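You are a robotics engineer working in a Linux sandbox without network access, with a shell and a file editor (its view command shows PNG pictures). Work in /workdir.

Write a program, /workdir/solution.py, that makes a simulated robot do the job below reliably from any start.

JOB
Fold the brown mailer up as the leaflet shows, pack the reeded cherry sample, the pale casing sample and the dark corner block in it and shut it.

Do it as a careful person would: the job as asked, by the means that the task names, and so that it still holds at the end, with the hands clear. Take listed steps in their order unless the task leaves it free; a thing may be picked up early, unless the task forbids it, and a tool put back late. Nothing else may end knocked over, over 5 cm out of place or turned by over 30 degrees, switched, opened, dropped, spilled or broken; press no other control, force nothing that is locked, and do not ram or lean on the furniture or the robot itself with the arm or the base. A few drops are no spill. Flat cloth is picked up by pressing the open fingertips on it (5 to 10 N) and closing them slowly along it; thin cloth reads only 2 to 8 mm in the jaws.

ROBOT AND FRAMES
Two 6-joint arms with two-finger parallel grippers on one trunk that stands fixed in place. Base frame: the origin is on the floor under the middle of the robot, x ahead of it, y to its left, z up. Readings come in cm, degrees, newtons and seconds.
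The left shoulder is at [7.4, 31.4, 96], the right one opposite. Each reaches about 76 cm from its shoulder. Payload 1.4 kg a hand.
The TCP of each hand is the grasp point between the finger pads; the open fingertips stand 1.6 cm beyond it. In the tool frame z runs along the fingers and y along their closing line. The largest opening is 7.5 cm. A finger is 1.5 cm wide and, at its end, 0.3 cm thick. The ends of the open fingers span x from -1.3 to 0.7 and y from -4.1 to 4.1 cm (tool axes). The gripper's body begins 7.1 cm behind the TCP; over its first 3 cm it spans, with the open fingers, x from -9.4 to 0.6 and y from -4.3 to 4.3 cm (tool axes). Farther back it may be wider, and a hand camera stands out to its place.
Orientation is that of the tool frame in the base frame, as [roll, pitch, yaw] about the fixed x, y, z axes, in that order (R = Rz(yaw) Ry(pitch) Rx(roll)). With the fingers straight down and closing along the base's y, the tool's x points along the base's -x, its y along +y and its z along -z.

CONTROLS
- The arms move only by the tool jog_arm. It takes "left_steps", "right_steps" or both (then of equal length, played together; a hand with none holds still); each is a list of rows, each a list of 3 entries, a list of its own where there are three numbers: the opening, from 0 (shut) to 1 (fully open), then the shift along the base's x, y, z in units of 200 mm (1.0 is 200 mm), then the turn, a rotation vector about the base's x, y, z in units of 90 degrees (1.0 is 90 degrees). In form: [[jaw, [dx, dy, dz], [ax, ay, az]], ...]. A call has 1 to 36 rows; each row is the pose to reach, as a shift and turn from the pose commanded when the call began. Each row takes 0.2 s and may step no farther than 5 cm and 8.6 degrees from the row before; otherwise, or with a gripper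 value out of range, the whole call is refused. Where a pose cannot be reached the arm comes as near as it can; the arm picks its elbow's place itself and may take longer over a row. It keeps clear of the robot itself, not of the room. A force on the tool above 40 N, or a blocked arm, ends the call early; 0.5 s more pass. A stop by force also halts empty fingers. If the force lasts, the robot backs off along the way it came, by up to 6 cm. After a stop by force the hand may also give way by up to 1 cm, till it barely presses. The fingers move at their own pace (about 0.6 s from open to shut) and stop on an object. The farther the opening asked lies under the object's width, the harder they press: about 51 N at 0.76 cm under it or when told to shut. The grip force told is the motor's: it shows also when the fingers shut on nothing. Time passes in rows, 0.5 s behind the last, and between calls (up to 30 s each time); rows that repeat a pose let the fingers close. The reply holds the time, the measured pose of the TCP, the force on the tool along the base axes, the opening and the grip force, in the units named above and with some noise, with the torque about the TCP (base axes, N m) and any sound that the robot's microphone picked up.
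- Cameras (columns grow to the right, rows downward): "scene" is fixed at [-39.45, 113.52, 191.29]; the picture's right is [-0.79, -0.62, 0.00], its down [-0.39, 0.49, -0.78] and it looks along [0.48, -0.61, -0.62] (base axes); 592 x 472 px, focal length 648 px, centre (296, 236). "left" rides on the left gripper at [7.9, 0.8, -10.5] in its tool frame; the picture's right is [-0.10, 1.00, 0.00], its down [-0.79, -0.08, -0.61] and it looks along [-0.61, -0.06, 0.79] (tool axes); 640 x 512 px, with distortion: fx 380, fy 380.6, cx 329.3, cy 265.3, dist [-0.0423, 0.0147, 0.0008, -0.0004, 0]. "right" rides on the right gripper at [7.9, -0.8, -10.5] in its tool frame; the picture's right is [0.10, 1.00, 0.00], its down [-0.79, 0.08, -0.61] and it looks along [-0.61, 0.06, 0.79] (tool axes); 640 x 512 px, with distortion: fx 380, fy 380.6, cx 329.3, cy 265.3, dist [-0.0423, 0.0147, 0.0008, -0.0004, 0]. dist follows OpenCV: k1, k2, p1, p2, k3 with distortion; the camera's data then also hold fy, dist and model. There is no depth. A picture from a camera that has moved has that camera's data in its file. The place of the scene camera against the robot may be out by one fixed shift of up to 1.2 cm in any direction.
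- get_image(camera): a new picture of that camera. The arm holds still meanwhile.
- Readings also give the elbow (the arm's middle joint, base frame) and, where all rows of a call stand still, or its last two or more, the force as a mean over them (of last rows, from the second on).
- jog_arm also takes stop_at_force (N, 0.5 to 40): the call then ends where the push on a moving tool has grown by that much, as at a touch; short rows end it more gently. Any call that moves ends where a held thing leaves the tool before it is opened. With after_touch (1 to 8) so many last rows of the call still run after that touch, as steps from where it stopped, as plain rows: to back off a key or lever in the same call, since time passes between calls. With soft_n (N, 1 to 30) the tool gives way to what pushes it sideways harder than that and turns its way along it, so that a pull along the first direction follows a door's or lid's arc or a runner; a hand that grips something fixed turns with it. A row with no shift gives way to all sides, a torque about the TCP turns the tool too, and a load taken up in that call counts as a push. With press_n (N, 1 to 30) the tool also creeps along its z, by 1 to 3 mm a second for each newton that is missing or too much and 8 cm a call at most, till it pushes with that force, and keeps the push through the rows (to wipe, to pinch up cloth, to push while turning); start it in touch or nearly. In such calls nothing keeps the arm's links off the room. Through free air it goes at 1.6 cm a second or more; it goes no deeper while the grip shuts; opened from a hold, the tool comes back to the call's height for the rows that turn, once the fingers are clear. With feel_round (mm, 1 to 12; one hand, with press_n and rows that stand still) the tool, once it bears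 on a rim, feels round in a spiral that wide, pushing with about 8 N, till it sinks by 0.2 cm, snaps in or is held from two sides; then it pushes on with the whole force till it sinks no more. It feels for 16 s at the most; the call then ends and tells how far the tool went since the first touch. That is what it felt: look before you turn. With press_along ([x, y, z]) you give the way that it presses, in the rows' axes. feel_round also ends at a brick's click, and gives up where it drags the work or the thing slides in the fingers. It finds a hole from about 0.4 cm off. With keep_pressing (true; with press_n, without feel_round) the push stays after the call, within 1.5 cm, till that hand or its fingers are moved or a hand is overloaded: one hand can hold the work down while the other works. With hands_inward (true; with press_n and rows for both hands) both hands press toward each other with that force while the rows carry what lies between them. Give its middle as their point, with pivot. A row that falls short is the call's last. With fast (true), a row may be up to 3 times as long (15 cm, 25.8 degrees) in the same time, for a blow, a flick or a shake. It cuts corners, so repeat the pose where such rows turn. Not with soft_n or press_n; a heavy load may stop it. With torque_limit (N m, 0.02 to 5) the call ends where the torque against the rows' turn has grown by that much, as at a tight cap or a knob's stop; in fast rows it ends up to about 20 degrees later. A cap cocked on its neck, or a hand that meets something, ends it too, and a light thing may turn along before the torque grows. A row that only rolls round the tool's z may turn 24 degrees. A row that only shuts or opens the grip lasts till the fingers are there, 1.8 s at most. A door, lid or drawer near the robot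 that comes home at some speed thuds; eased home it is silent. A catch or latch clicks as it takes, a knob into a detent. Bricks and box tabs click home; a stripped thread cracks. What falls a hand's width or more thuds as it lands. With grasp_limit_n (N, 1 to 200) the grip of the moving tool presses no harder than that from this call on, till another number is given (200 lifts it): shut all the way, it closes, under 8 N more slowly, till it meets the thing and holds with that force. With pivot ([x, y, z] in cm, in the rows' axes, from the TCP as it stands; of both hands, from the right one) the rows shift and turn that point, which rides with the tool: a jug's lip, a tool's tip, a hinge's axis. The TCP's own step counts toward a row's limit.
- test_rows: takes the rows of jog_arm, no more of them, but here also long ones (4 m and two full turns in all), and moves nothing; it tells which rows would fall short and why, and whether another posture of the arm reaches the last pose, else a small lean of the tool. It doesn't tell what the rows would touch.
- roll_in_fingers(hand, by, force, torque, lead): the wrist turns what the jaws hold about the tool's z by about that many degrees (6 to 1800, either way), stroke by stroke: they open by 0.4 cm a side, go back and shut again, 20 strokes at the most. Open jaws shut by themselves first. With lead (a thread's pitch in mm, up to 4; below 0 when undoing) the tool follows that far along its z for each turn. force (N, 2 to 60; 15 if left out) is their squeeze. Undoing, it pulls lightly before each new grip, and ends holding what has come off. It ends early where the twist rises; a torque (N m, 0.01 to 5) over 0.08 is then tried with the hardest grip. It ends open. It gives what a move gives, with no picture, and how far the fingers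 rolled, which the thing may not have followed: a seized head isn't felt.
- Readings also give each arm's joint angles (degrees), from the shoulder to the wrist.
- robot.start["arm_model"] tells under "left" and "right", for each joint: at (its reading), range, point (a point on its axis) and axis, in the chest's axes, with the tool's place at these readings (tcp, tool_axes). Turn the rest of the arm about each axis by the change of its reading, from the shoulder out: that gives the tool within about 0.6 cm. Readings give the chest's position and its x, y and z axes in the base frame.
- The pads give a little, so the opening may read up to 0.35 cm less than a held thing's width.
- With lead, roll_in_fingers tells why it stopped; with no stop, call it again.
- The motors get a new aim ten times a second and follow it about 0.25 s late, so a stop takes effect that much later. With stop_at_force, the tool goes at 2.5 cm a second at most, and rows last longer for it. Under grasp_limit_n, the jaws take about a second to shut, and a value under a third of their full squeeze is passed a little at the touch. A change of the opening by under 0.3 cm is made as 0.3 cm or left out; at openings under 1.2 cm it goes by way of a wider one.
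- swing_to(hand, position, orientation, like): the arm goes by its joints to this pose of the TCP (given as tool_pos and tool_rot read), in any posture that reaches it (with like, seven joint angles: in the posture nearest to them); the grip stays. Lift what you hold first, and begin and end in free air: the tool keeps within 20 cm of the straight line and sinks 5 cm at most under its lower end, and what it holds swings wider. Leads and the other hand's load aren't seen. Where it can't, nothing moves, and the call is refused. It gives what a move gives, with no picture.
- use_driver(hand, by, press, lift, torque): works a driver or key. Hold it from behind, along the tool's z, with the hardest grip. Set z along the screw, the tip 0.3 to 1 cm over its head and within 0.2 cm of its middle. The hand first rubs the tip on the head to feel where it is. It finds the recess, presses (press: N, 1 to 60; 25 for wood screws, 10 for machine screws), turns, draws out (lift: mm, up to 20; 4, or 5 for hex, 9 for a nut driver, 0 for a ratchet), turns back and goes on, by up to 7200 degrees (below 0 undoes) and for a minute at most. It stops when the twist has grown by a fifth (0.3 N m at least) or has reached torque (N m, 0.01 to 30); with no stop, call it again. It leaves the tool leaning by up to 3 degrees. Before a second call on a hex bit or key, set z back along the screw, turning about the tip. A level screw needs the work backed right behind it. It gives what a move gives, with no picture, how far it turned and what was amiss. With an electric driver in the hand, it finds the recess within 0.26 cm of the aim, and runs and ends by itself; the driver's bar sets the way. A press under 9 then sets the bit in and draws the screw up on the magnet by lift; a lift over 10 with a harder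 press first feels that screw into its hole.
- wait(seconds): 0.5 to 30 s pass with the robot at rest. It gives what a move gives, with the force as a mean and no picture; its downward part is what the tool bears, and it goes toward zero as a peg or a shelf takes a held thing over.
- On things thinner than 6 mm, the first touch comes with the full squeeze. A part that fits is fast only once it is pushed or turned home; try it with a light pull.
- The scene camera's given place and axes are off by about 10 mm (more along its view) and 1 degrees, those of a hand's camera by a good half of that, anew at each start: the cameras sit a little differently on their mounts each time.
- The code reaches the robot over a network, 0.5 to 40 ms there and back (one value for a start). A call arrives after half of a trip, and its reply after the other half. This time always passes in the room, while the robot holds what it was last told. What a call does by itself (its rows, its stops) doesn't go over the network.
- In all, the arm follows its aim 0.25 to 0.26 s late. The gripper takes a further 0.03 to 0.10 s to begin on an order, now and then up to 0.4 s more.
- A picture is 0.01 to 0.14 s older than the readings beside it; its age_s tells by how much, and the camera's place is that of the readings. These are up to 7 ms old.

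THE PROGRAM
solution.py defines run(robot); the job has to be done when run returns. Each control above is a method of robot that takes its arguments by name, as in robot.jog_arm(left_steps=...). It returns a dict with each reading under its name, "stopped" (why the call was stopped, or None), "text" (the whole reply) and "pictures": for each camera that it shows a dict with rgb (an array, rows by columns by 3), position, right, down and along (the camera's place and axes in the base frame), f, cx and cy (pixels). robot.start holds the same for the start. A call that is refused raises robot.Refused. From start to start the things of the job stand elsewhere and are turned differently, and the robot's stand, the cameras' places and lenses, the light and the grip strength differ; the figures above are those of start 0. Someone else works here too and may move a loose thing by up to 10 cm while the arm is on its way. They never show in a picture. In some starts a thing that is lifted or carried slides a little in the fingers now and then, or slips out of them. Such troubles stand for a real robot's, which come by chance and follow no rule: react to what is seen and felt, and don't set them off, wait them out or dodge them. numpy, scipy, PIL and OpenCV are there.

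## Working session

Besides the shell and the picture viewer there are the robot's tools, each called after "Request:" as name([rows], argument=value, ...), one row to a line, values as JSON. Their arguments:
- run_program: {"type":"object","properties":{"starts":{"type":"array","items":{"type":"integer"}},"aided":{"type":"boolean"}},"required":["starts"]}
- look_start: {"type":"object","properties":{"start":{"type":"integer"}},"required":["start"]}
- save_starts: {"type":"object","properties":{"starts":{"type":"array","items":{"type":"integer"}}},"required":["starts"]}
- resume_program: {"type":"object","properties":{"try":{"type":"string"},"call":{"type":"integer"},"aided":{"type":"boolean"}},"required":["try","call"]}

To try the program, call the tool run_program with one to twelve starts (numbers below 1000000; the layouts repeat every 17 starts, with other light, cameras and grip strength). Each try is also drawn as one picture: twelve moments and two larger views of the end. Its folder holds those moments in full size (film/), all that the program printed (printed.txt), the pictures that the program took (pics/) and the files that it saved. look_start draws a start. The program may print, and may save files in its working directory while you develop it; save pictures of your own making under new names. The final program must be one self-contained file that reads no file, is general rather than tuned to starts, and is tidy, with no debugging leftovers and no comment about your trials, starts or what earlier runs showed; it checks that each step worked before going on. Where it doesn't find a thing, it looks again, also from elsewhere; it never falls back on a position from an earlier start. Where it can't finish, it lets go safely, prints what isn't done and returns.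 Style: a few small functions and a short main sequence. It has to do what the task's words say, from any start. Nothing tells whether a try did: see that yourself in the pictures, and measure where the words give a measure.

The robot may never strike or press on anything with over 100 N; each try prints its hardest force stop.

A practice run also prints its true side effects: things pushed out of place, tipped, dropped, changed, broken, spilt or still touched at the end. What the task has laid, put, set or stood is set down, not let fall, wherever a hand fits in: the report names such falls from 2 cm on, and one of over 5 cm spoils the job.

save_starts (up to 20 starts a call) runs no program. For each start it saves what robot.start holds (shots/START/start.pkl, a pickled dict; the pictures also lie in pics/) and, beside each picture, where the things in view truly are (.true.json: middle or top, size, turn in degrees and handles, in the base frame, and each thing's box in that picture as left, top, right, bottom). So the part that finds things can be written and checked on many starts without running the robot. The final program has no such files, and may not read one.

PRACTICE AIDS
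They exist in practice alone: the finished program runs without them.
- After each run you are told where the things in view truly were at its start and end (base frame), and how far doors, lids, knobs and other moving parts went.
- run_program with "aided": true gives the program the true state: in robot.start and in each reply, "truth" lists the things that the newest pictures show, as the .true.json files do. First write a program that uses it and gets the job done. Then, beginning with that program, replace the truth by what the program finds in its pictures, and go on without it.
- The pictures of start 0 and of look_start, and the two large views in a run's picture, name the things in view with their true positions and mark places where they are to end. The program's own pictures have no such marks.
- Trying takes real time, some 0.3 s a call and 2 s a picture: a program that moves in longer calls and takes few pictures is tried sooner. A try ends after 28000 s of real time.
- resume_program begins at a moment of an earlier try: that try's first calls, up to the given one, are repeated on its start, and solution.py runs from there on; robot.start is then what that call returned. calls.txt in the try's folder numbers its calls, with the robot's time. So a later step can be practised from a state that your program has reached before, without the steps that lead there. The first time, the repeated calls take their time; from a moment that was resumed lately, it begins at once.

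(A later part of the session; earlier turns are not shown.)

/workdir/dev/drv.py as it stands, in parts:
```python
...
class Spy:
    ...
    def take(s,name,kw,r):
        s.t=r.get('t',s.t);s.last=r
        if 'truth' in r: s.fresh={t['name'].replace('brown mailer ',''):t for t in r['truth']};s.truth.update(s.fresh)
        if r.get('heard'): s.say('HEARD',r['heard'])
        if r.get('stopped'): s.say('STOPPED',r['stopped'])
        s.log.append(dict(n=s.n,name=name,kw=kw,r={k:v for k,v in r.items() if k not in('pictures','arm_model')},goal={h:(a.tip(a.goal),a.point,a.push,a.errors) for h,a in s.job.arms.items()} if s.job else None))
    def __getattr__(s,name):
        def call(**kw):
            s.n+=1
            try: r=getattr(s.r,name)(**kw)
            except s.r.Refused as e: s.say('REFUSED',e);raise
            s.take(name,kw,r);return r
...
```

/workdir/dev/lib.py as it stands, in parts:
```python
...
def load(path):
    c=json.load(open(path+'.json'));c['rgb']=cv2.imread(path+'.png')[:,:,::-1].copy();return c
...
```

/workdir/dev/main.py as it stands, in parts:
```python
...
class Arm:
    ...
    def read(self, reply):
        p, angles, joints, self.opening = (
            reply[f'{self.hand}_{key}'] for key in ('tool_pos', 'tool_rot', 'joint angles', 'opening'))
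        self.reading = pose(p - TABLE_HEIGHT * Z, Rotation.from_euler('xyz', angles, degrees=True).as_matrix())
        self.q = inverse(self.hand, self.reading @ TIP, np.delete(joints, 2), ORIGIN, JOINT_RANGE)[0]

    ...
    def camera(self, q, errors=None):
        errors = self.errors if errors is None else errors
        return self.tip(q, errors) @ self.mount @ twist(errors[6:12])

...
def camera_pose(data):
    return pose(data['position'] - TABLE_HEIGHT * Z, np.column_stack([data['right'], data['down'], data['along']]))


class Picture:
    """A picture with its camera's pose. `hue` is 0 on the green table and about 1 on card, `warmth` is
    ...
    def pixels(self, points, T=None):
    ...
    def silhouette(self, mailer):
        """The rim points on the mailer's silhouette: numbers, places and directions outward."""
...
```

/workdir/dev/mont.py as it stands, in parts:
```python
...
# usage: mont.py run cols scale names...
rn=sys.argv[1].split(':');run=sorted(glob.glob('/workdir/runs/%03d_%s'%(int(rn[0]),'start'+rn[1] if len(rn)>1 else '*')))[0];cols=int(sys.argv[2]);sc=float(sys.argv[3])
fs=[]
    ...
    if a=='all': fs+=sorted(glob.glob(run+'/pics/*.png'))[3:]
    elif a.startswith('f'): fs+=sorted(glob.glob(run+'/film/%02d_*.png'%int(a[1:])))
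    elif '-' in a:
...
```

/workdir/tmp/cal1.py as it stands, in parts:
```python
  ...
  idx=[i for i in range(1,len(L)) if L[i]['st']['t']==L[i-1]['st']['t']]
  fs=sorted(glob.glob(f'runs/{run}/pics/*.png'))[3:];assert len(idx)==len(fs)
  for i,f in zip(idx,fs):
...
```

Request:
run_program(starts=[16,6,14], aided=true)

```text
start 16: the program ran to its end; ended at 170 s after 118 calls; force stops 0; side effects: none; picture: runs/085_start16/film.png
truly, at the start (base frame, cm): brown mailer middle [41.6, -4.5, 74.1], turned -86.0 degrees; reeded cherry sample middle [33.2, 26.8, 74.9], turned 104.0 degrees; brown mailer inside top [42.0, -4.5, 74.3], turned -86.0 degrees; pale casing sample middle [57.8, 17.8, 74.9], turned -105.0 degrees; dark corner block middle [48.6, -40.5, 74.9], turned -137.0 degrees; brown mailer right front ear middle [33.8, -17.1, 74.1], turned to -0.0 degrees (shut 90.0, open 0.0); brown mailer right outer wall middle [42.5, -17.5, 74.1], turned to -0.0 degrees (shut 90.0, open 0.0); brown mailer right wall top middle [42.8, -20.9, 74.1], turned to 0.0 degrees (shut 90.0, open 0.0); brown mailer right inner wall middle [43.1, -24.4, 74.1], turned to 0.0 degrees (shut 90.0, open 0.0); brown mailer front wall middle [32.8, -5.2, 74.1], turned to 0.0 degrees (shut 90.0, open 0.0); brown mailer right back ear middle [51.1, -15.8, 74.1], turned to 0.0 degrees (shut 90.0, open 0.0); brown mailer left front ear middle [32.0, 6.8, 74.1], turned to -0.0 degrees (shut 90.0, open 0.0); brown mailer left inner wall middle [40.1, 15.4, 74.1], turned to 0.0 degrees (shut 90.0, open 0.0); brown mailer left wall top middle [40.3, 11.9, 74.1], turned to 0.0 degrees (shut 90.0, open 0.0); brown mailer left outer wall middle [40.6, 8.5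, 74.1], turned to -0.0 degrees (shut 90.0, open 0.0); brown mailer back wall middle [50.4, -3.8, 74.1], turned to -0.0 degrees (shut 90.0, open 0.0)
truly, at the end (base frame, cm): brown mailer middle [42.0, -9.3, 74.2], turned -2.0 degrees; brown mailer inside top [42.0, -8.9, 74.3], turned -2.0 degrees; dark corner block middle [47.4, -45.5, 74.9], turned -102.0 degrees; brown mailer left front ear middle [29.7, -17.6, 74.2], turned to 0.2 degrees (shut 90.0, open 0.0); brown mailer front wall middle [41.7, -18.0, 74.1], turned to 0.0 degrees (shut 90.0, open 0.0); brown mailer tuck flap middle [42.7, 16.4, 74.2], turned to 0.0 degrees (shut 90.0, open 0.0); brown mailer left outer wall middle [29.0, -8.9, 74.2], turned to 0.0 degrees (shut 90.0, open 0.0); brown mailer left lid wing middle [31.4, 8.5, 74.2], turned to 0.1 degrees (shut 90.0, open 0.0); brown mailer left wall top middle [25.5, -8.8, 74.2], turned to 0.0 degrees (shut 90.0, open 0.0); brown mailer left inner wall middle [22.1, -8.7, 74.2], turned to 0.0 degrees (shut 90.0, open 0.0); brown mailer right front ear middle [53.7, -18.3, 74.2], turned to 0.0 degrees (shut 90.0, open 0.0); brown mailer lid middle [42.4, 8.2, 74.2], turned to -0.0 degrees (shut 90.0, open 0.0)
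truly, parts that move: brown mailer right front ear turns from 90 (shut) to 0 (open) degrees: -0 at the start, -0.1 to -0 on the way, 0 at the end; brown mailer right outer wall turns from 90 (shut) to 0 (open) degrees: -0 at the start, -0 to -0 on the way, 0 at the end; brown mailer right wall top turns from 90 (shut) to 0 (open) degrees: 0 at the start, -0.2 to 0 on the way, -0.2 at the end; brown mailer right inner wall turns from 90 (shut) to 0 (open) degrees: 0 at the start, 0 to 0.2 on the way, 0.2 at the end; brown mailer front wall turns from 90 (shut) to 0 (open) degrees: 0 at the start, 0 to 0.1 on the way, 0 at the end; brown mailer right back ear turns from 90 (shut) to 0 (open) degrees: 0 at the start, 0 to 0.2 on the way, 0.2 at the end; brown mailer left front ear turns from 90 (shut) to 0 (open) degrees: -0 at the start, -0 to 0.2 on the way, 0.2 at the end; brown mailer left inner wall turns from 90 (shut) to 0 (open) degrees: 0 at the start, 0 to 0 on the way, 0 at the end
survey 18; room 118; real 156 sim 170

start 6: the program ran to its end; ended at 156 s after 101 calls; force stops 0; side effects: none; picture: runs/085_start6/film.png
truly, at the start (base frame, cm): brown mailer middle [34.3, -20.4, 74.1], turned -116.0 degrees; reeded cherry sample middle [32.5, 3.9, 74.9], turned -111.0 degrees; brown mailer inside top [34.7, -20.6, 74.3], turned -116.0 degrees; pale casing sample middle [48.5, 20.6, 74.9], turned -34.0 degrees; dark corner block middle [30.6, -58.8, 74.9], turned -52.0 degrees; brown mailer right outer wall middle [28.7, -32.1, 74.1], turned to -0.0 degrees (shut 90.0, open 0.0); brown mailer right front ear middle [21.3, -27.4, 74.1], turned to -0.0 degrees (shut 90.0, open 0.0); brown mailer right wall top middle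 [27.2, -35.2, 74.1], turned to 0.0 degrees (shut 90.0, open 0.0); brown mailer right inner wall middle [25.7, -38.3, 74.1], turned to 0.0 degrees (shut 90.0, open 0.0); brown mailer front wall middle [26.4, -16.6, 74.1], turned to 0.0 degrees (shut 90.0, open 0.0); brown mailer right back ear middle [36.9, -34.9, 74.1], turned to 0.0 degrees (shut 90.0, open 0.0); brown mailer back wall middle [42.3, -24.2, 74.1], turned to -0.0 degrees (shut 90.0, open 0.0); brown mailer right lid wing middle [45.3, -37.9, 74.1], turned to 0.0 degrees (shut 90.0, open 0.0); brown mailer lid middle [50.1, -27.9, 74.1], turned to -0.0 degrees (shut 90.0, open 0.0); brown mailer left front ear middle [31.7, -5.8, 74.1], turned to -0.0 degrees (shut 90.0, open 0.0); brown mailer left outer wall middle [40.0, -8.7, 74.1], turned to -0.0 degrees (shut 90.0, open 0.0)
truly, at the end (base frame, cm): brown mailer middle [39.7, -9.5, 74.2], turned -1.0 degrees; reeded cherry sample middle [56.3, 36.9, 74.9], turned -83.0 degrees; brown mailer inside top [39.7, -9.1, 74.3], turned -1.0 degrees; pale casing sample middle [56.0, 29.0, 74.9], turned -92.0 degrees; dark corner block middle [30.6, -58.8, 74.9], turned -52.0 degrees; brown mailer left front ear middle [27.5, -17.8, 74.2], turned to 0.1 degrees (shut 90.0, open 0.0); brown mailer front wall middle [39.5, -18.2, 74.2], turned to 0.0 degrees (shut 90.0, open 0.0); brown mailer tuck flap middle [40.3, 16.3, 74.2], turned to 0.0 degrees (shut 90.0, open 0.0); brown mailer left outer wall middle [26.7, -9.1, 74.2], turned to 0.0 degrees (shut 90.0, open 0.0); brown mailer left wall top middle [23.2, -9.1, 74.2], turned to -0.1 degrees (shut 90.0, open 0.0); brown mailer left inner wall middle [19.8, -9.0, 74.2], turned to 0.1 degrees (shut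 90.0, open 0.0); brown mailer left lid wing middle [29.1, 8.3, 74.2], turned to 0.1 degrees (shut 90.0, open 0.0); brown mailer right front ear middle [51.5, -18.4, 74.2], turned to 0.0 degrees (shut 90.0, open 0.0); brown mailer lid middle [40.1, 8.0, 74.1], turned to 0.0 degrees (shut 90.0, open 0.0); brown mailer left back ear middle [27.9, -0.5, 74.2], turned to 0.1 degrees (shut 90.0, open 0.0)
truly, parts that move: brown mailer right outer wall turns from 90 (shut) to 0 (open) degrees: -0 at the start, -0 to -0 on the way, 0 at the end; brown mailer right front ear turns from 90 (shut) to 0 (open) degrees: -0 at the start, -0 to 0.1 on the way, 0 at the end; brown mailer right wall top turns from 90 (shut) to 0 (open) degrees: 0 at the start, -0.2 to 0.6 on the way, -0.1 at the end; brown mailer right inner wall turns from 90 (shut) to 0 (open) degrees: 0 at the start, 0 to 0.4 on the way, 0.2 at the end; brown mailer front wall turns from 90 (shut) to 0 (open) degrees: 0 at the start, 0 to 0.1 on the way, 0 at the end; brown mailer right back ear turns from 90 (shut) to 0 (open) degrees: 0 at the start, 0 to 0.1 on the way, 0.1 at the end; brown mailer back wall turns from 90 (shut) to 0 (open) degrees: -0 at the start, -0 to -0 on the way, -0 at the end; brown mailer right lid wing turns from 90 (shut) to 0 (open) degrees: 0 at the start, 0 to 0.2 on the way, 0.2 at the end
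survey 18; room 101; real 156 sim 156

start 14: the program ran to its end; ended at 84 s after 58 calls; force stops 0; side effects: none; picture: runs/085_start14/film.png
truly, at the start (base frame, cm): brown mailer middle [40.9, -12.5, 74.1], turned -105.0 degrees; reeded cherry sample middle [34.1, 15.5, 74.9], turned -37.0 degrees; brown mailer inside top [41.3, -12.6, 74.3], turned -105.0 degrees; pale casing sample middle [63.3, 12.5, 74.9], turned 7.0 degrees; dark corner block middle [49.8, -37.9, 74.9], turned 119.0 degrees; brown mailer left front ear middle [35.7, 1.4, 74.1], turned to -0.0 degrees (shut 90.0, open 0.0); brown mailer right front ear middle [29.4, -21.8, 74.1], turned to -0.0 degrees (shut 90.0, open 0.0); brown mailer left wall top middle [45.2, 3.5, 74.1], turned to 0.0 degrees (shut 90.0, open 0.0); brown mailer left inner wall middle [46.1, 6.8, 74.1], turned to 0.0 degrees (shut 90.0, open 0.0); brown mailer right outer wall middle [37.5, -25.0, 74.1], turned to -0.0 degrees (shut 90.0, open 0.0); brown mailer left outer wall middle [44.3, 0.1, 74.1], turned to -0.0 degrees (shut 90.0, open 0.0); brown mailer right wall top middle [36.6, -28.4, 74.1], turned to 0.0 degrees (shut 90.0, open 0.0); brown mailer right inner wall middle [35.7, -31.7, 74.1], turned to 0.0 degrees (shut 90.0, open 0.0); brown mailer front wall middle [32.5, -10.2, 74.1], turned to 0.0 degrees (shut 90.0, open 0.0); brown mailer right back ear middle [46.2, -26.3, 74.1], turned to 0.0 degrees (shut 90.0, open 0.0); brown mailer back wall middle [49.4, -14.8, 74.1], turned to -0.0 degrees (shut 90.0, open 0.0)
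truly, at the end (base frame, cm): brown mailer middle [40.9, -12.5, 74.1], turned -105.0 degrees; reeded cherry sample middle [30.4, 9.0, 74.9], turned -34.0 degrees; brown mailer inside top [41.3, -12.6, 74.3], turned -105.0 degrees; pale casing sample middle [63.3, 12.5, 74.9], turned 7.0 degrees; dark corner block middle [49.8, -37.9, 74.9], turned 119.0 degrees; brown mailer left front ear middle [35.7, 1.4, 74.1], turned to -0.0 degrees (shut 90.0, open 0.0); brown mailer left inner wall middle [46.1, 6.8, 74.1], turned to 0.0 degrees (shut 90.0, open 0.0); brown mailer left wall top middle [45.2, 3.5, 74.1], turned to 0.0 degrees (shut 90.0, open 0.0); brown mailer left outer wall middle [44.3, 0.1, 74.1], turned to -0.0 degrees (shut 90.0, open 0.0); brown mailer right inner wall middle [35.7, -31.7, 74.1], turned to 0.0 degrees (shut 90.0, open 0.0); brown mailer front wall middle [32.5, -10.2, 74.1], turned to 0.0 degrees (shut 90.0, open 0.0); brown mailer right wall top middle [36.6, -28.4, 74.1], turned to 0.0 degrees (shut 90.0, open 0.0); brown mailer right front ear middle [29.4, -21.8, 74.1], turned to -0.0 degrees (shut 90.0, open 0.0); brown mailer right outer wall middle [37.5, -25.0, 74.1], turned to -0.0 degrees (shut 90.0, open 0.0); brown mailer left back ear middle [52.4, -3.1, 74.1], turned to 0.0 degrees (shut 90.0, open 0.0); brown mailer right back ear middle [46.2, -26.3, 74.1], turned to 0.0 degrees (shut 90.0, open 0.0)
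truly, parts that move: brown mailer left front ear turns from 90 (shut) to 0 (open) degrees: -0 at the start, -0 to -0 on the way, -0 at the end; brown mailer right front ear turns from 90 (shut) to 0 (open) degrees: -0 at the start, -0 to -0 on the way, -0 at the end; brown mailer left wall top turns from 90 (shut) to 0 (open) degrees: 0 at the start, 0 to 0 on the way, 0 at the end; brown mailer left inner wall turns from 90 (shut) to 0 (open) degrees: 0 at the start, 0 to 0 on the way, 0 at the end; brown mailer right outer wall turns from 90 (shut) to 0 (open) degrees: -0 at the start, -0 to -0 on the way, -0 at the end; brown mailer left outer wall turns from 90 (shut) to 0 (open) degrees: -0 at the start, -0 to -0 on the way, -0 at the end; brown mailer right wall top turns from 90 (shut) to 0 (open) degrees: 0 at the start, 0 to 0 on the way, 0 at the end; brown mailer right inner wall turns from 90 (shut) to 0 (open) degrees: 0 at the start, 0 to 0 on the way, 0 at the end
survey 18; FAIL 58 Trouble('the reeded cherry sample could not be put aside')
real 82 sim 84
```

```bash
cd /workdir && cat runs/085_start16/log.txt | cut -c1-200; echo; cat runs/085_start14/log.txt | cut -c1-200 | head -40; grep -A2 "cal " runs/085_start6/log.txt | cut -c1-200
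```

```text
#18 t28 cal True [95. 98. 91. 20. 99. 89. 91. 93.] tips 8 est[39.7 -4.6  0. ] y-85.2  box[41.6, -4.5, 74.1] y-86 t0
#18 t28     left [-0.2  0.5  0.3  5.3  0.7  1.8  0.5  0.3 -0.1 -0.3 -0.  -0.1  0.1  0.1 -0.2]
#18 t28     right [-0.2  0.2  0.8  3.3 -0.9 -2.5  0.1  0.   0.8 -0.3 -0.4 -0.  -0.1 -0.1  0.2]
#18 t28 samples ['pale [56.  18.1] e[-1.8  0.3] 0', 'reeded [31.3 26.6] e[-1.9 -0.2] 0', 'dark [ 47.7 -40.8] e[-0.9 -0.3] 2']
#18 t28 STEP survey real 31
#20 t31 samples ['pale [55.5 18.2] e[-2.3  0.4] -0', 'reeded [31.1 27.2] e[-2.1  0.4] 0']
#22 t32 samples ['reeded [31.1 27.4] e[-2.1  0.6] 0']
#26 t40 pick_up reeded cherry sample None
#28 t41 samples ['pale [55.4 18.2] e[-2.4  0.4] 0', 'reeded [38.8 23.5] e[-2.2  0.4] -0']
#30 t42 samples ['reeded [38.3 23.3] e[-2.7  0.2] 0', 'pale [55.3 18.1] e[-2.5  0.3] 0']
#32 t44 samples ['pale [56.4 18.1] e[-1.4  0.3] 1', 'reeded [39.2 23.4] e[-1.8  0.3] 0']
#38 t52 pick_up reeded cherry sample ('left', (25, 0))
#38 t52 parking_place reeded cherry sample Sample(place=array([57, 42]), heading=np.float64(10.0))
#43 t60 samples ['reeded [56.2 41.8] e[-2.   0.6] -0']
#45 t63 samples ['dark [ 46.6 -40.7] e[-2.  -0.2] 2']
#47 t65 samples ['dark [ 46.9 -40.9] e[-1.7 -0.4] 2']
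#51 t71 pick_up dark corner block ('right', (25, 0))
#51 t71 parking_place dark corner block Sample(place=array([ 46, -46]), heading=np.float64(-10.0))
#56 t78 samples ['dark [ 45.1 -45.7] e[-2.3 -0.2] 2']
#58 t80 samples ['pale [56.6 17.8] e[-1.2  0. ] 0']
#60 t82 samples ['pale [56.  17.9] e[-1.8  0.1] 0']
#65 t88 pick_up pale casing sample ('left', (25, 0))
#65 t88 parking_place pale casing sample Sample(place=array([57, 33]), heading=np.float64(3.3664606634298013))
#71 t96 samples ['reeded [56.2 41.8] e[-2.   0.6] 0', 'pale [56.7 33.2] e[-1.9  0.7] 0']
#73 t98 see right () [96.] 
      est[39.5 -4.6  0. ] y-85.2  
      box[41.6, -4.5, 74.1] y-86 t0 
#79 t110 see right () [95.] 
      est[40.6 -6.7  0. ] y-47.4  
      box[42.5, -6.5, 74.2] y-48 t0 
#85 t122 see right () [96.] 
      est[39.9 -8.5  0. ] y-8.4  
      box[41.9, -8.2, 74.2] y-8 t0 
#91 t130 see right () [93.] 
      est[40.  -9.5  0. ] y-1.5  
      box[42.0, -9.3, 74.2] y-2 t0 
#118 t170 cal True [95. 91. 89. 93. 93. 69. 98. 95. 88. 89. 94. 72.] tips 14 est[39.9 -9.2  0. ] y-1.3  box[42.0, -9.3, 74.2] y-2 t0
#118 t170     left [-0.5 -0.2  1.   5.3  0.2  1.3  0.5  0.4  0.1  0.1 -0.1  0.   0.2  0.  -0.3]
#118 t170     right [-0.5  0.1  0.9  3.4 -1.3 -2.7  0.1  0.   0.9 -0.3 -0.3 -0.1 -0.2 -0.   0.1]
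#118 t170 STEP room real 156

#18 t27 cal True [93. 95. 91. 94. 95. 88. 95. 93.] tips 8 est[ 40.9 -12.    0. ] y-103.5  box[40.9, -12.5, 74.1] y-105 t0
#18 t27     left [-0.1 -0.1  0.5  0.6  2.  -2.4 -0.1  0.2 -0.3  0.3  0.1  0.2 -0.2 -0.1 -0.1]
#18 t27     right [-0.1 -0.1  1.1 -1.3 -0.7  2.4 -0.1  0.4  0.5 -0.4  0.5  0.1  0.2  0.1  0.5]
#18 t27 samples ['pale [62.9 13.9] e[-0.4  1.4] 1', 'reeded [33.5 16. ] e[-0.6  0.5] 3', 'dark [ 50.4 -37.4] e[0.6 0.5] 2']
#18 t27 STEP survey real 30
#20 t30 samples ['reeded [33.6 16.4] e[-0.5  0.9] 1']
#22 t34 samples ['reeded [33.5 16.4] e[-0.6  0.9] 2', 'pale [63.9 14.3] e[0.6 1.8] 1']
#26 t40 pick_up reeded cherry sample None
#28 t44 samples ['reeded [29.9  9.9] e[-0.5  0.9] 1']
#30 t45 samples ['reeded [29.9  9.8] e[-0.5  0.8] 1']
#32 t48 samples []
#32 t48 pick_up reeded cherry sample None
#34 t52 samples ['reeded [29.9  9.7] e[-0.5  0.7] 1']
#36 t53 samples ['reeded [29.9  9.6] e[-0.5  0.6] 1']
#38 t57 samples []
#38 t57 pick_up reeded cherry sample None
#40 t60 samples ['reeded [29.9  9.7] e[-0.5  0.7] 0']
#42 t61 samples ['reeded [30.   9.7] e[-0.4  0.7] 2']
#44 t64 samples []
#44 t64 pick_up reeded cherry sample None
#46 t68 samples ['reeded [29.8  9.7] e[-0.6  0.7] 1']
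#48 t69 samples ['reeded [29.9  9.7] e[-0.5  0.7] 1']
#50 t72 samples []
#50 t72 pick_up reeded cherry sample None
#52 t76 samples ['reeded [29.9  9.7] e[-0.5  0.7] 0']
#54 t77 samples ['reeded [29.8  9.7] e[-0.6  0.7] 1']
#56 t80 samples []
#56 t80 pick_up reeded cherry sample None
#58 t84 samples ['reeded [29.9  9.7] e[-0.5  0.7] 2']
#58 t84 Traceback (most recent call last):
  File "/workdir/dev/drv.py", line 58, in drive
    f(job);spy.say('STEP',name,f'real {time.time()-t0:.0f}');print(name,spy.n,end='; ')
    ~^^^^^
  File "/workdir/dev/main.py", line 923, in make_room
    put_aside(job, name)
    ~~~~~~~~~^^^^^^^^^^^
  File "/workdir/dev/main.py", line 869, in put_aside
    raise Trouble(f'the {name} could not be put aside')
main.Trouble: the reeded cherry sample could not be put aside

#18 t27 cal True [14. 97. 83. 24. 81. 95. 95. 93.] tips 8 est[ 34.8 -20.5   0. ] y-114.9  box[34.3, -20.4, 74.1] y-116 t0
#18 t27     left [-0.   0.1  0.1 -3.   0.  -0.2 -0.5  0.1 -0.2 -0.5  0.   0.1 -0.8  0.  -0.2]
#18 t27     right [-0.2 -0.3  1.  -0.9 -0.6 -3.2  0.1 -0.4 -1.   0.1 -0.3 -0.4  0.8 -0.   0.4]
--
#101 t156 cal True [95. 92. 86. 87. 94. 81. 96. 97. 90. 90. 97. 79.] tips 11 est[40.2 -9.6  0. ] y-1.6  box[39.7, -9.5, 74.2] y-1 t0
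#101 t156     left [-0.5 -0.   0.7 -3.6 -0.8 -1.4 -0.4  0.1  0.1 -0.2 -0.2  0.2 -0.6 -0.1  0.3]
#101 t156     right [-0.6 -0.4  1.1 -1.  -0.6 -2.6  0.1 -0.4 -0.9  0.1 -0.1 -0.5  0.6  0.1  0.2]
```

```bash
cd /workdir && python dev/mont.py 85:14 3 .7 22 30 32 && cp tmp/m.png tmp/m1.png && python dev/mont.py 85:6 3 .7 6 8 12 && python -c "
import cv2,numpy as np
cv2.imwrite('tmp/m.png',np.vstack([cv2.imread('tmp/m1.png'),cv2.imread('tmp/m.png')]))"; ls runs/085_start6/pics | head -30 | tr '\n' ' '
```

```text
000_left.json 000_left.png 000_right.json 000_right.png 000_scene.json 000_scene.png 002_left.json 002_left.png 003_right.json 003_right.png 007_left.json 007_left.png 009_left.json 009_left.png 012_left.json 012_left.png 015_right.json 015_right.png 018_right.json 018_right.png 020_right.json 020_right.png 024_left.json 024_left.png 026_left.json 026_left.png 028_left.json 028_left.png 039_left.json 039_left.png Traceback (most recent call last):
  File "/workdir/dev/mont.py", line 19, in <module>
    cv2.imwrite('/workdir/tmp/m.png',np.vstack([np.hstack(T[i:i+cols]) for i in range(0,len(T),cols)]))
                                     ~~~~~~~~~^^^^^^^^^^^^^^^^^^^^^^^^^^^^^^^^^^^^^^^^^^^^^^^^^^^^^^^^
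    return _nx.concatenate(arrs, 0, dtype=dtype, casting=casting)
           ~~~~~~~~~~~~~~~^^^^^^^^^^^^^^^^^^^^^^^^^^^^^^^^^^^^^^^
ValueError: need at least one array to concatenate
```

View /workdir/tmp/m.png

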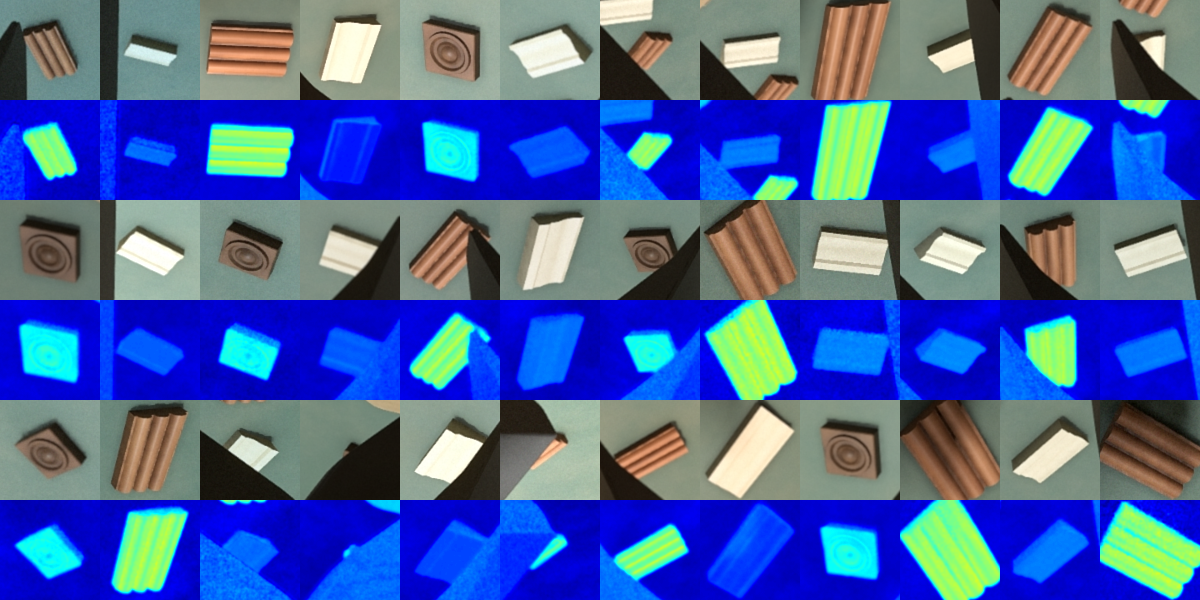

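```bash
cd /workdir && head -24 runs/085_start6/calls.txt | cut -c1-150; python - <<'E'
import pickle,sys
sys.path.insert(0,'dev')
import main
L,_=pickle.load(open('runs/085_start6/log.pkl','rb'))
for e in L[:20]: print(e['n'],e['name'],e['r'].get('t'),{k:len(v) for k,v in e['kw'].items()})
E
```

```text
1 1.8 s jog_arm
2 1.8 s get_image
3 4.3 s get_image
4 8.2 s jog_arm
5 11.4 s jog_arm
6 11.4 s get_image
7 13.1 s jog_arm
8 13.2 s get_image
9 15.8 s jog_arm
10 15.8 s get_image
11 18.8 s jog_arm
12 20.3 s jog_arm
13 20.3 s get_image
14 22.1 s jog_arm
15 22.1 s get_image
16 24.6 s jog_arm
17 24.6 s get_image
18 27.0 s jog_arm
19 30.6 s jog_arm
20 30.6 s get_image
21 32.8 s jog_arm
22 32.8 s get_image
23 35.0 s jog_arm
24 35.0 s get_image
0 start 0.0 {}
1 jog_arm 1.8 {'left_steps': 6, 'right_steps': 6}
2 get_image None {'camera': 4}
3 get_image None {'camera': 5}
4 jog_arm 8.2 {'left_steps': 7, 'right_steps': 7}
5 jog_arm 11.4 {'left_steps': 13}
6 get_image None {'camera': 4}
7 jog_arm 13.1 {'left_steps': 5}
8 get_image None {'camera': 4}
9 jog_arm 15.8 {'left_steps': 9}
10 get_image None {'camera': 4}
11 jog_arm 18.8 {'left_steps': 11}
12 jog_arm 20.3 {'right_steps': 5}
13 get_image None {'camera': 5}
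14 jog_arm 22.1 {'right_steps': 5}
15 get_image None {'camera': 5}
16 jog_arm 24.6 {'right_steps': 9}
17 get_image None {'camera': 5}
18 jog_arm 27.0 {'right_steps': 8}
19 jog_arm 30.6 {'left_steps': 9, 'right_steps': 9}
```

```bash
cd /workdir && cat > dev/rl.py <<'E'
"""offline access to a run made with drv.py"""
import sys,glob,pickle,json,os;sys.path.insert(0,'/workdir/dev')
from main import *
np.set_printoptions(precision=1,suppress=True,linewidth=250)
def folder(r):
    r=str(r).split(':');return sorted(glob.glob('/workdir/runs/%03d_%s'%(int(r[0]),'start'+r[1] if len(r)>1 else '*')))[0]
class Run:
    def __init__(s,r):
        s.d=folder(r);s.log,s.fits=pickle.load(open(s.d+'/log.pkl','rb'));s.by={e['n']:e for e in s.log}
        ns=[e['n'] for e in s.log if e['name']=='get_image'];fs=sorted(glob.glob(s.d+'/pics/*.png'),key=lambda f:int(os.path.basename(f).split('_')[0]))
        s.files=dict(zip(ns,fs[len(fs)-len(ns):]))
    def picture(s,n):
        e=s.by[n];d=dict(e['data'],rgb=cv2.imread(s.files[n])[...,::-1]) ;return Picture(d,e['T'])
    def truth(s,n): return {t['name'].replace('brown mailer ',''):t for t in s.by[n]['r'].get('truth',[])}
def tile(ims,cols,sc):
    T=[]
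    for name,im in ims:
        k=min(640/im.shape[1],512/im.shape[0],1);im=cv2.resize(im,None,fx=k,fy=k,interpolation=cv2.INTER_AREA) if k<1 else im
        c=np.zeros((512,640,3),np.uint8);c[:im.shape[0],:im.shape[1]]=im;c=cv2.resize(c,None,fx=sc,fy=sc,interpolation=cv2.INTER_AREA if sc<1 else cv2.INTER_CUBIC)
        cv2.putText(c,str(name),(4,16),0,.55,(0,255,255),2);T.append(c)
    while len(T)%cols: T.append(T[0]*0)
    cv2.imwrite('/workdir/tmp/m.png',np.vstack([np.hstack(T[i:i+cols]) for i in range(0,len(T),cols)]))
def overlay(p,im,m,col=(255,0,255)):
    im=im.copy()
    for x,y in p.pixels(p.silhouette(m)[1]): cv2.circle(im,(int(round(x)),int(round(y))),1,col,-1)
    return im
if __name__=='__main__':  # rl.py COLS SCALE RUN:START items [RUN:START items]...   item: n, lo-hi, fN; suffix o = overlay of last fit
    ims=[]
    for a in sys.argv[3:]:
        if ':' in a: R=Run(a);continue
        if a[0]=='f': ims+=[(a,cv2.imread(f)) for f in glob.glob(R.d+'/film/%02d_*.png'%int(a[1:]))];continue
        o=a.endswith('o');lo,hi=(list(map(int,a.rstrip('o').split('-')))*2)[:2]
        for n,f in R.files.items():
            if lo<=n<=hi:
                im=cv2.imread(f);F=[x for x in R.fits if x[0]==n]
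                if o and F: p=R.picture(n);p.T=F[-1][1];im=overlay(p,im,max(F,key=lambda x:x[4][1])[4][0])
                ims.append((f'{os.path.basename(R.d)[-7:]} {n}',im))
    tile(ims,int(sys.argv[1]),float(sys.argv[2]));print(len(ims))
E
python - <<'E'
s=open('/workdir/dev/drv.py').read()
s=s.replace("""if s.job else None))
""","""if s.job else None))
        if name=='get_image':
            c=kw['camera'];d=r['pictures'][c];a=s.job.arms.get(c);s.log[-1].update(data={k:v for k,v in d.items() if k!='rgb'})
            if a and c+'_tool_pos' in r: a.read(r)
            s.log[-1]['T']=a.camera(a.q) if a else camera_pose(d)
""")
open('/workdir/dev/drv.py','w').write(s)
E
python dev/rl.py 3 .7 85:14 22 30 32 85:6 6 8 10; python - <<'E'
import pickle,sys
sys.path.insert(0,'/workdir/dev')
import main
L,_=pickle.load(open('/workdir/runs/085_start6/log.pkl','rb'))
print(L[2]['r'].keys())
E
```

```text
6
dict_keys(['stopped', 'text', 'taken', 'truth'])
```

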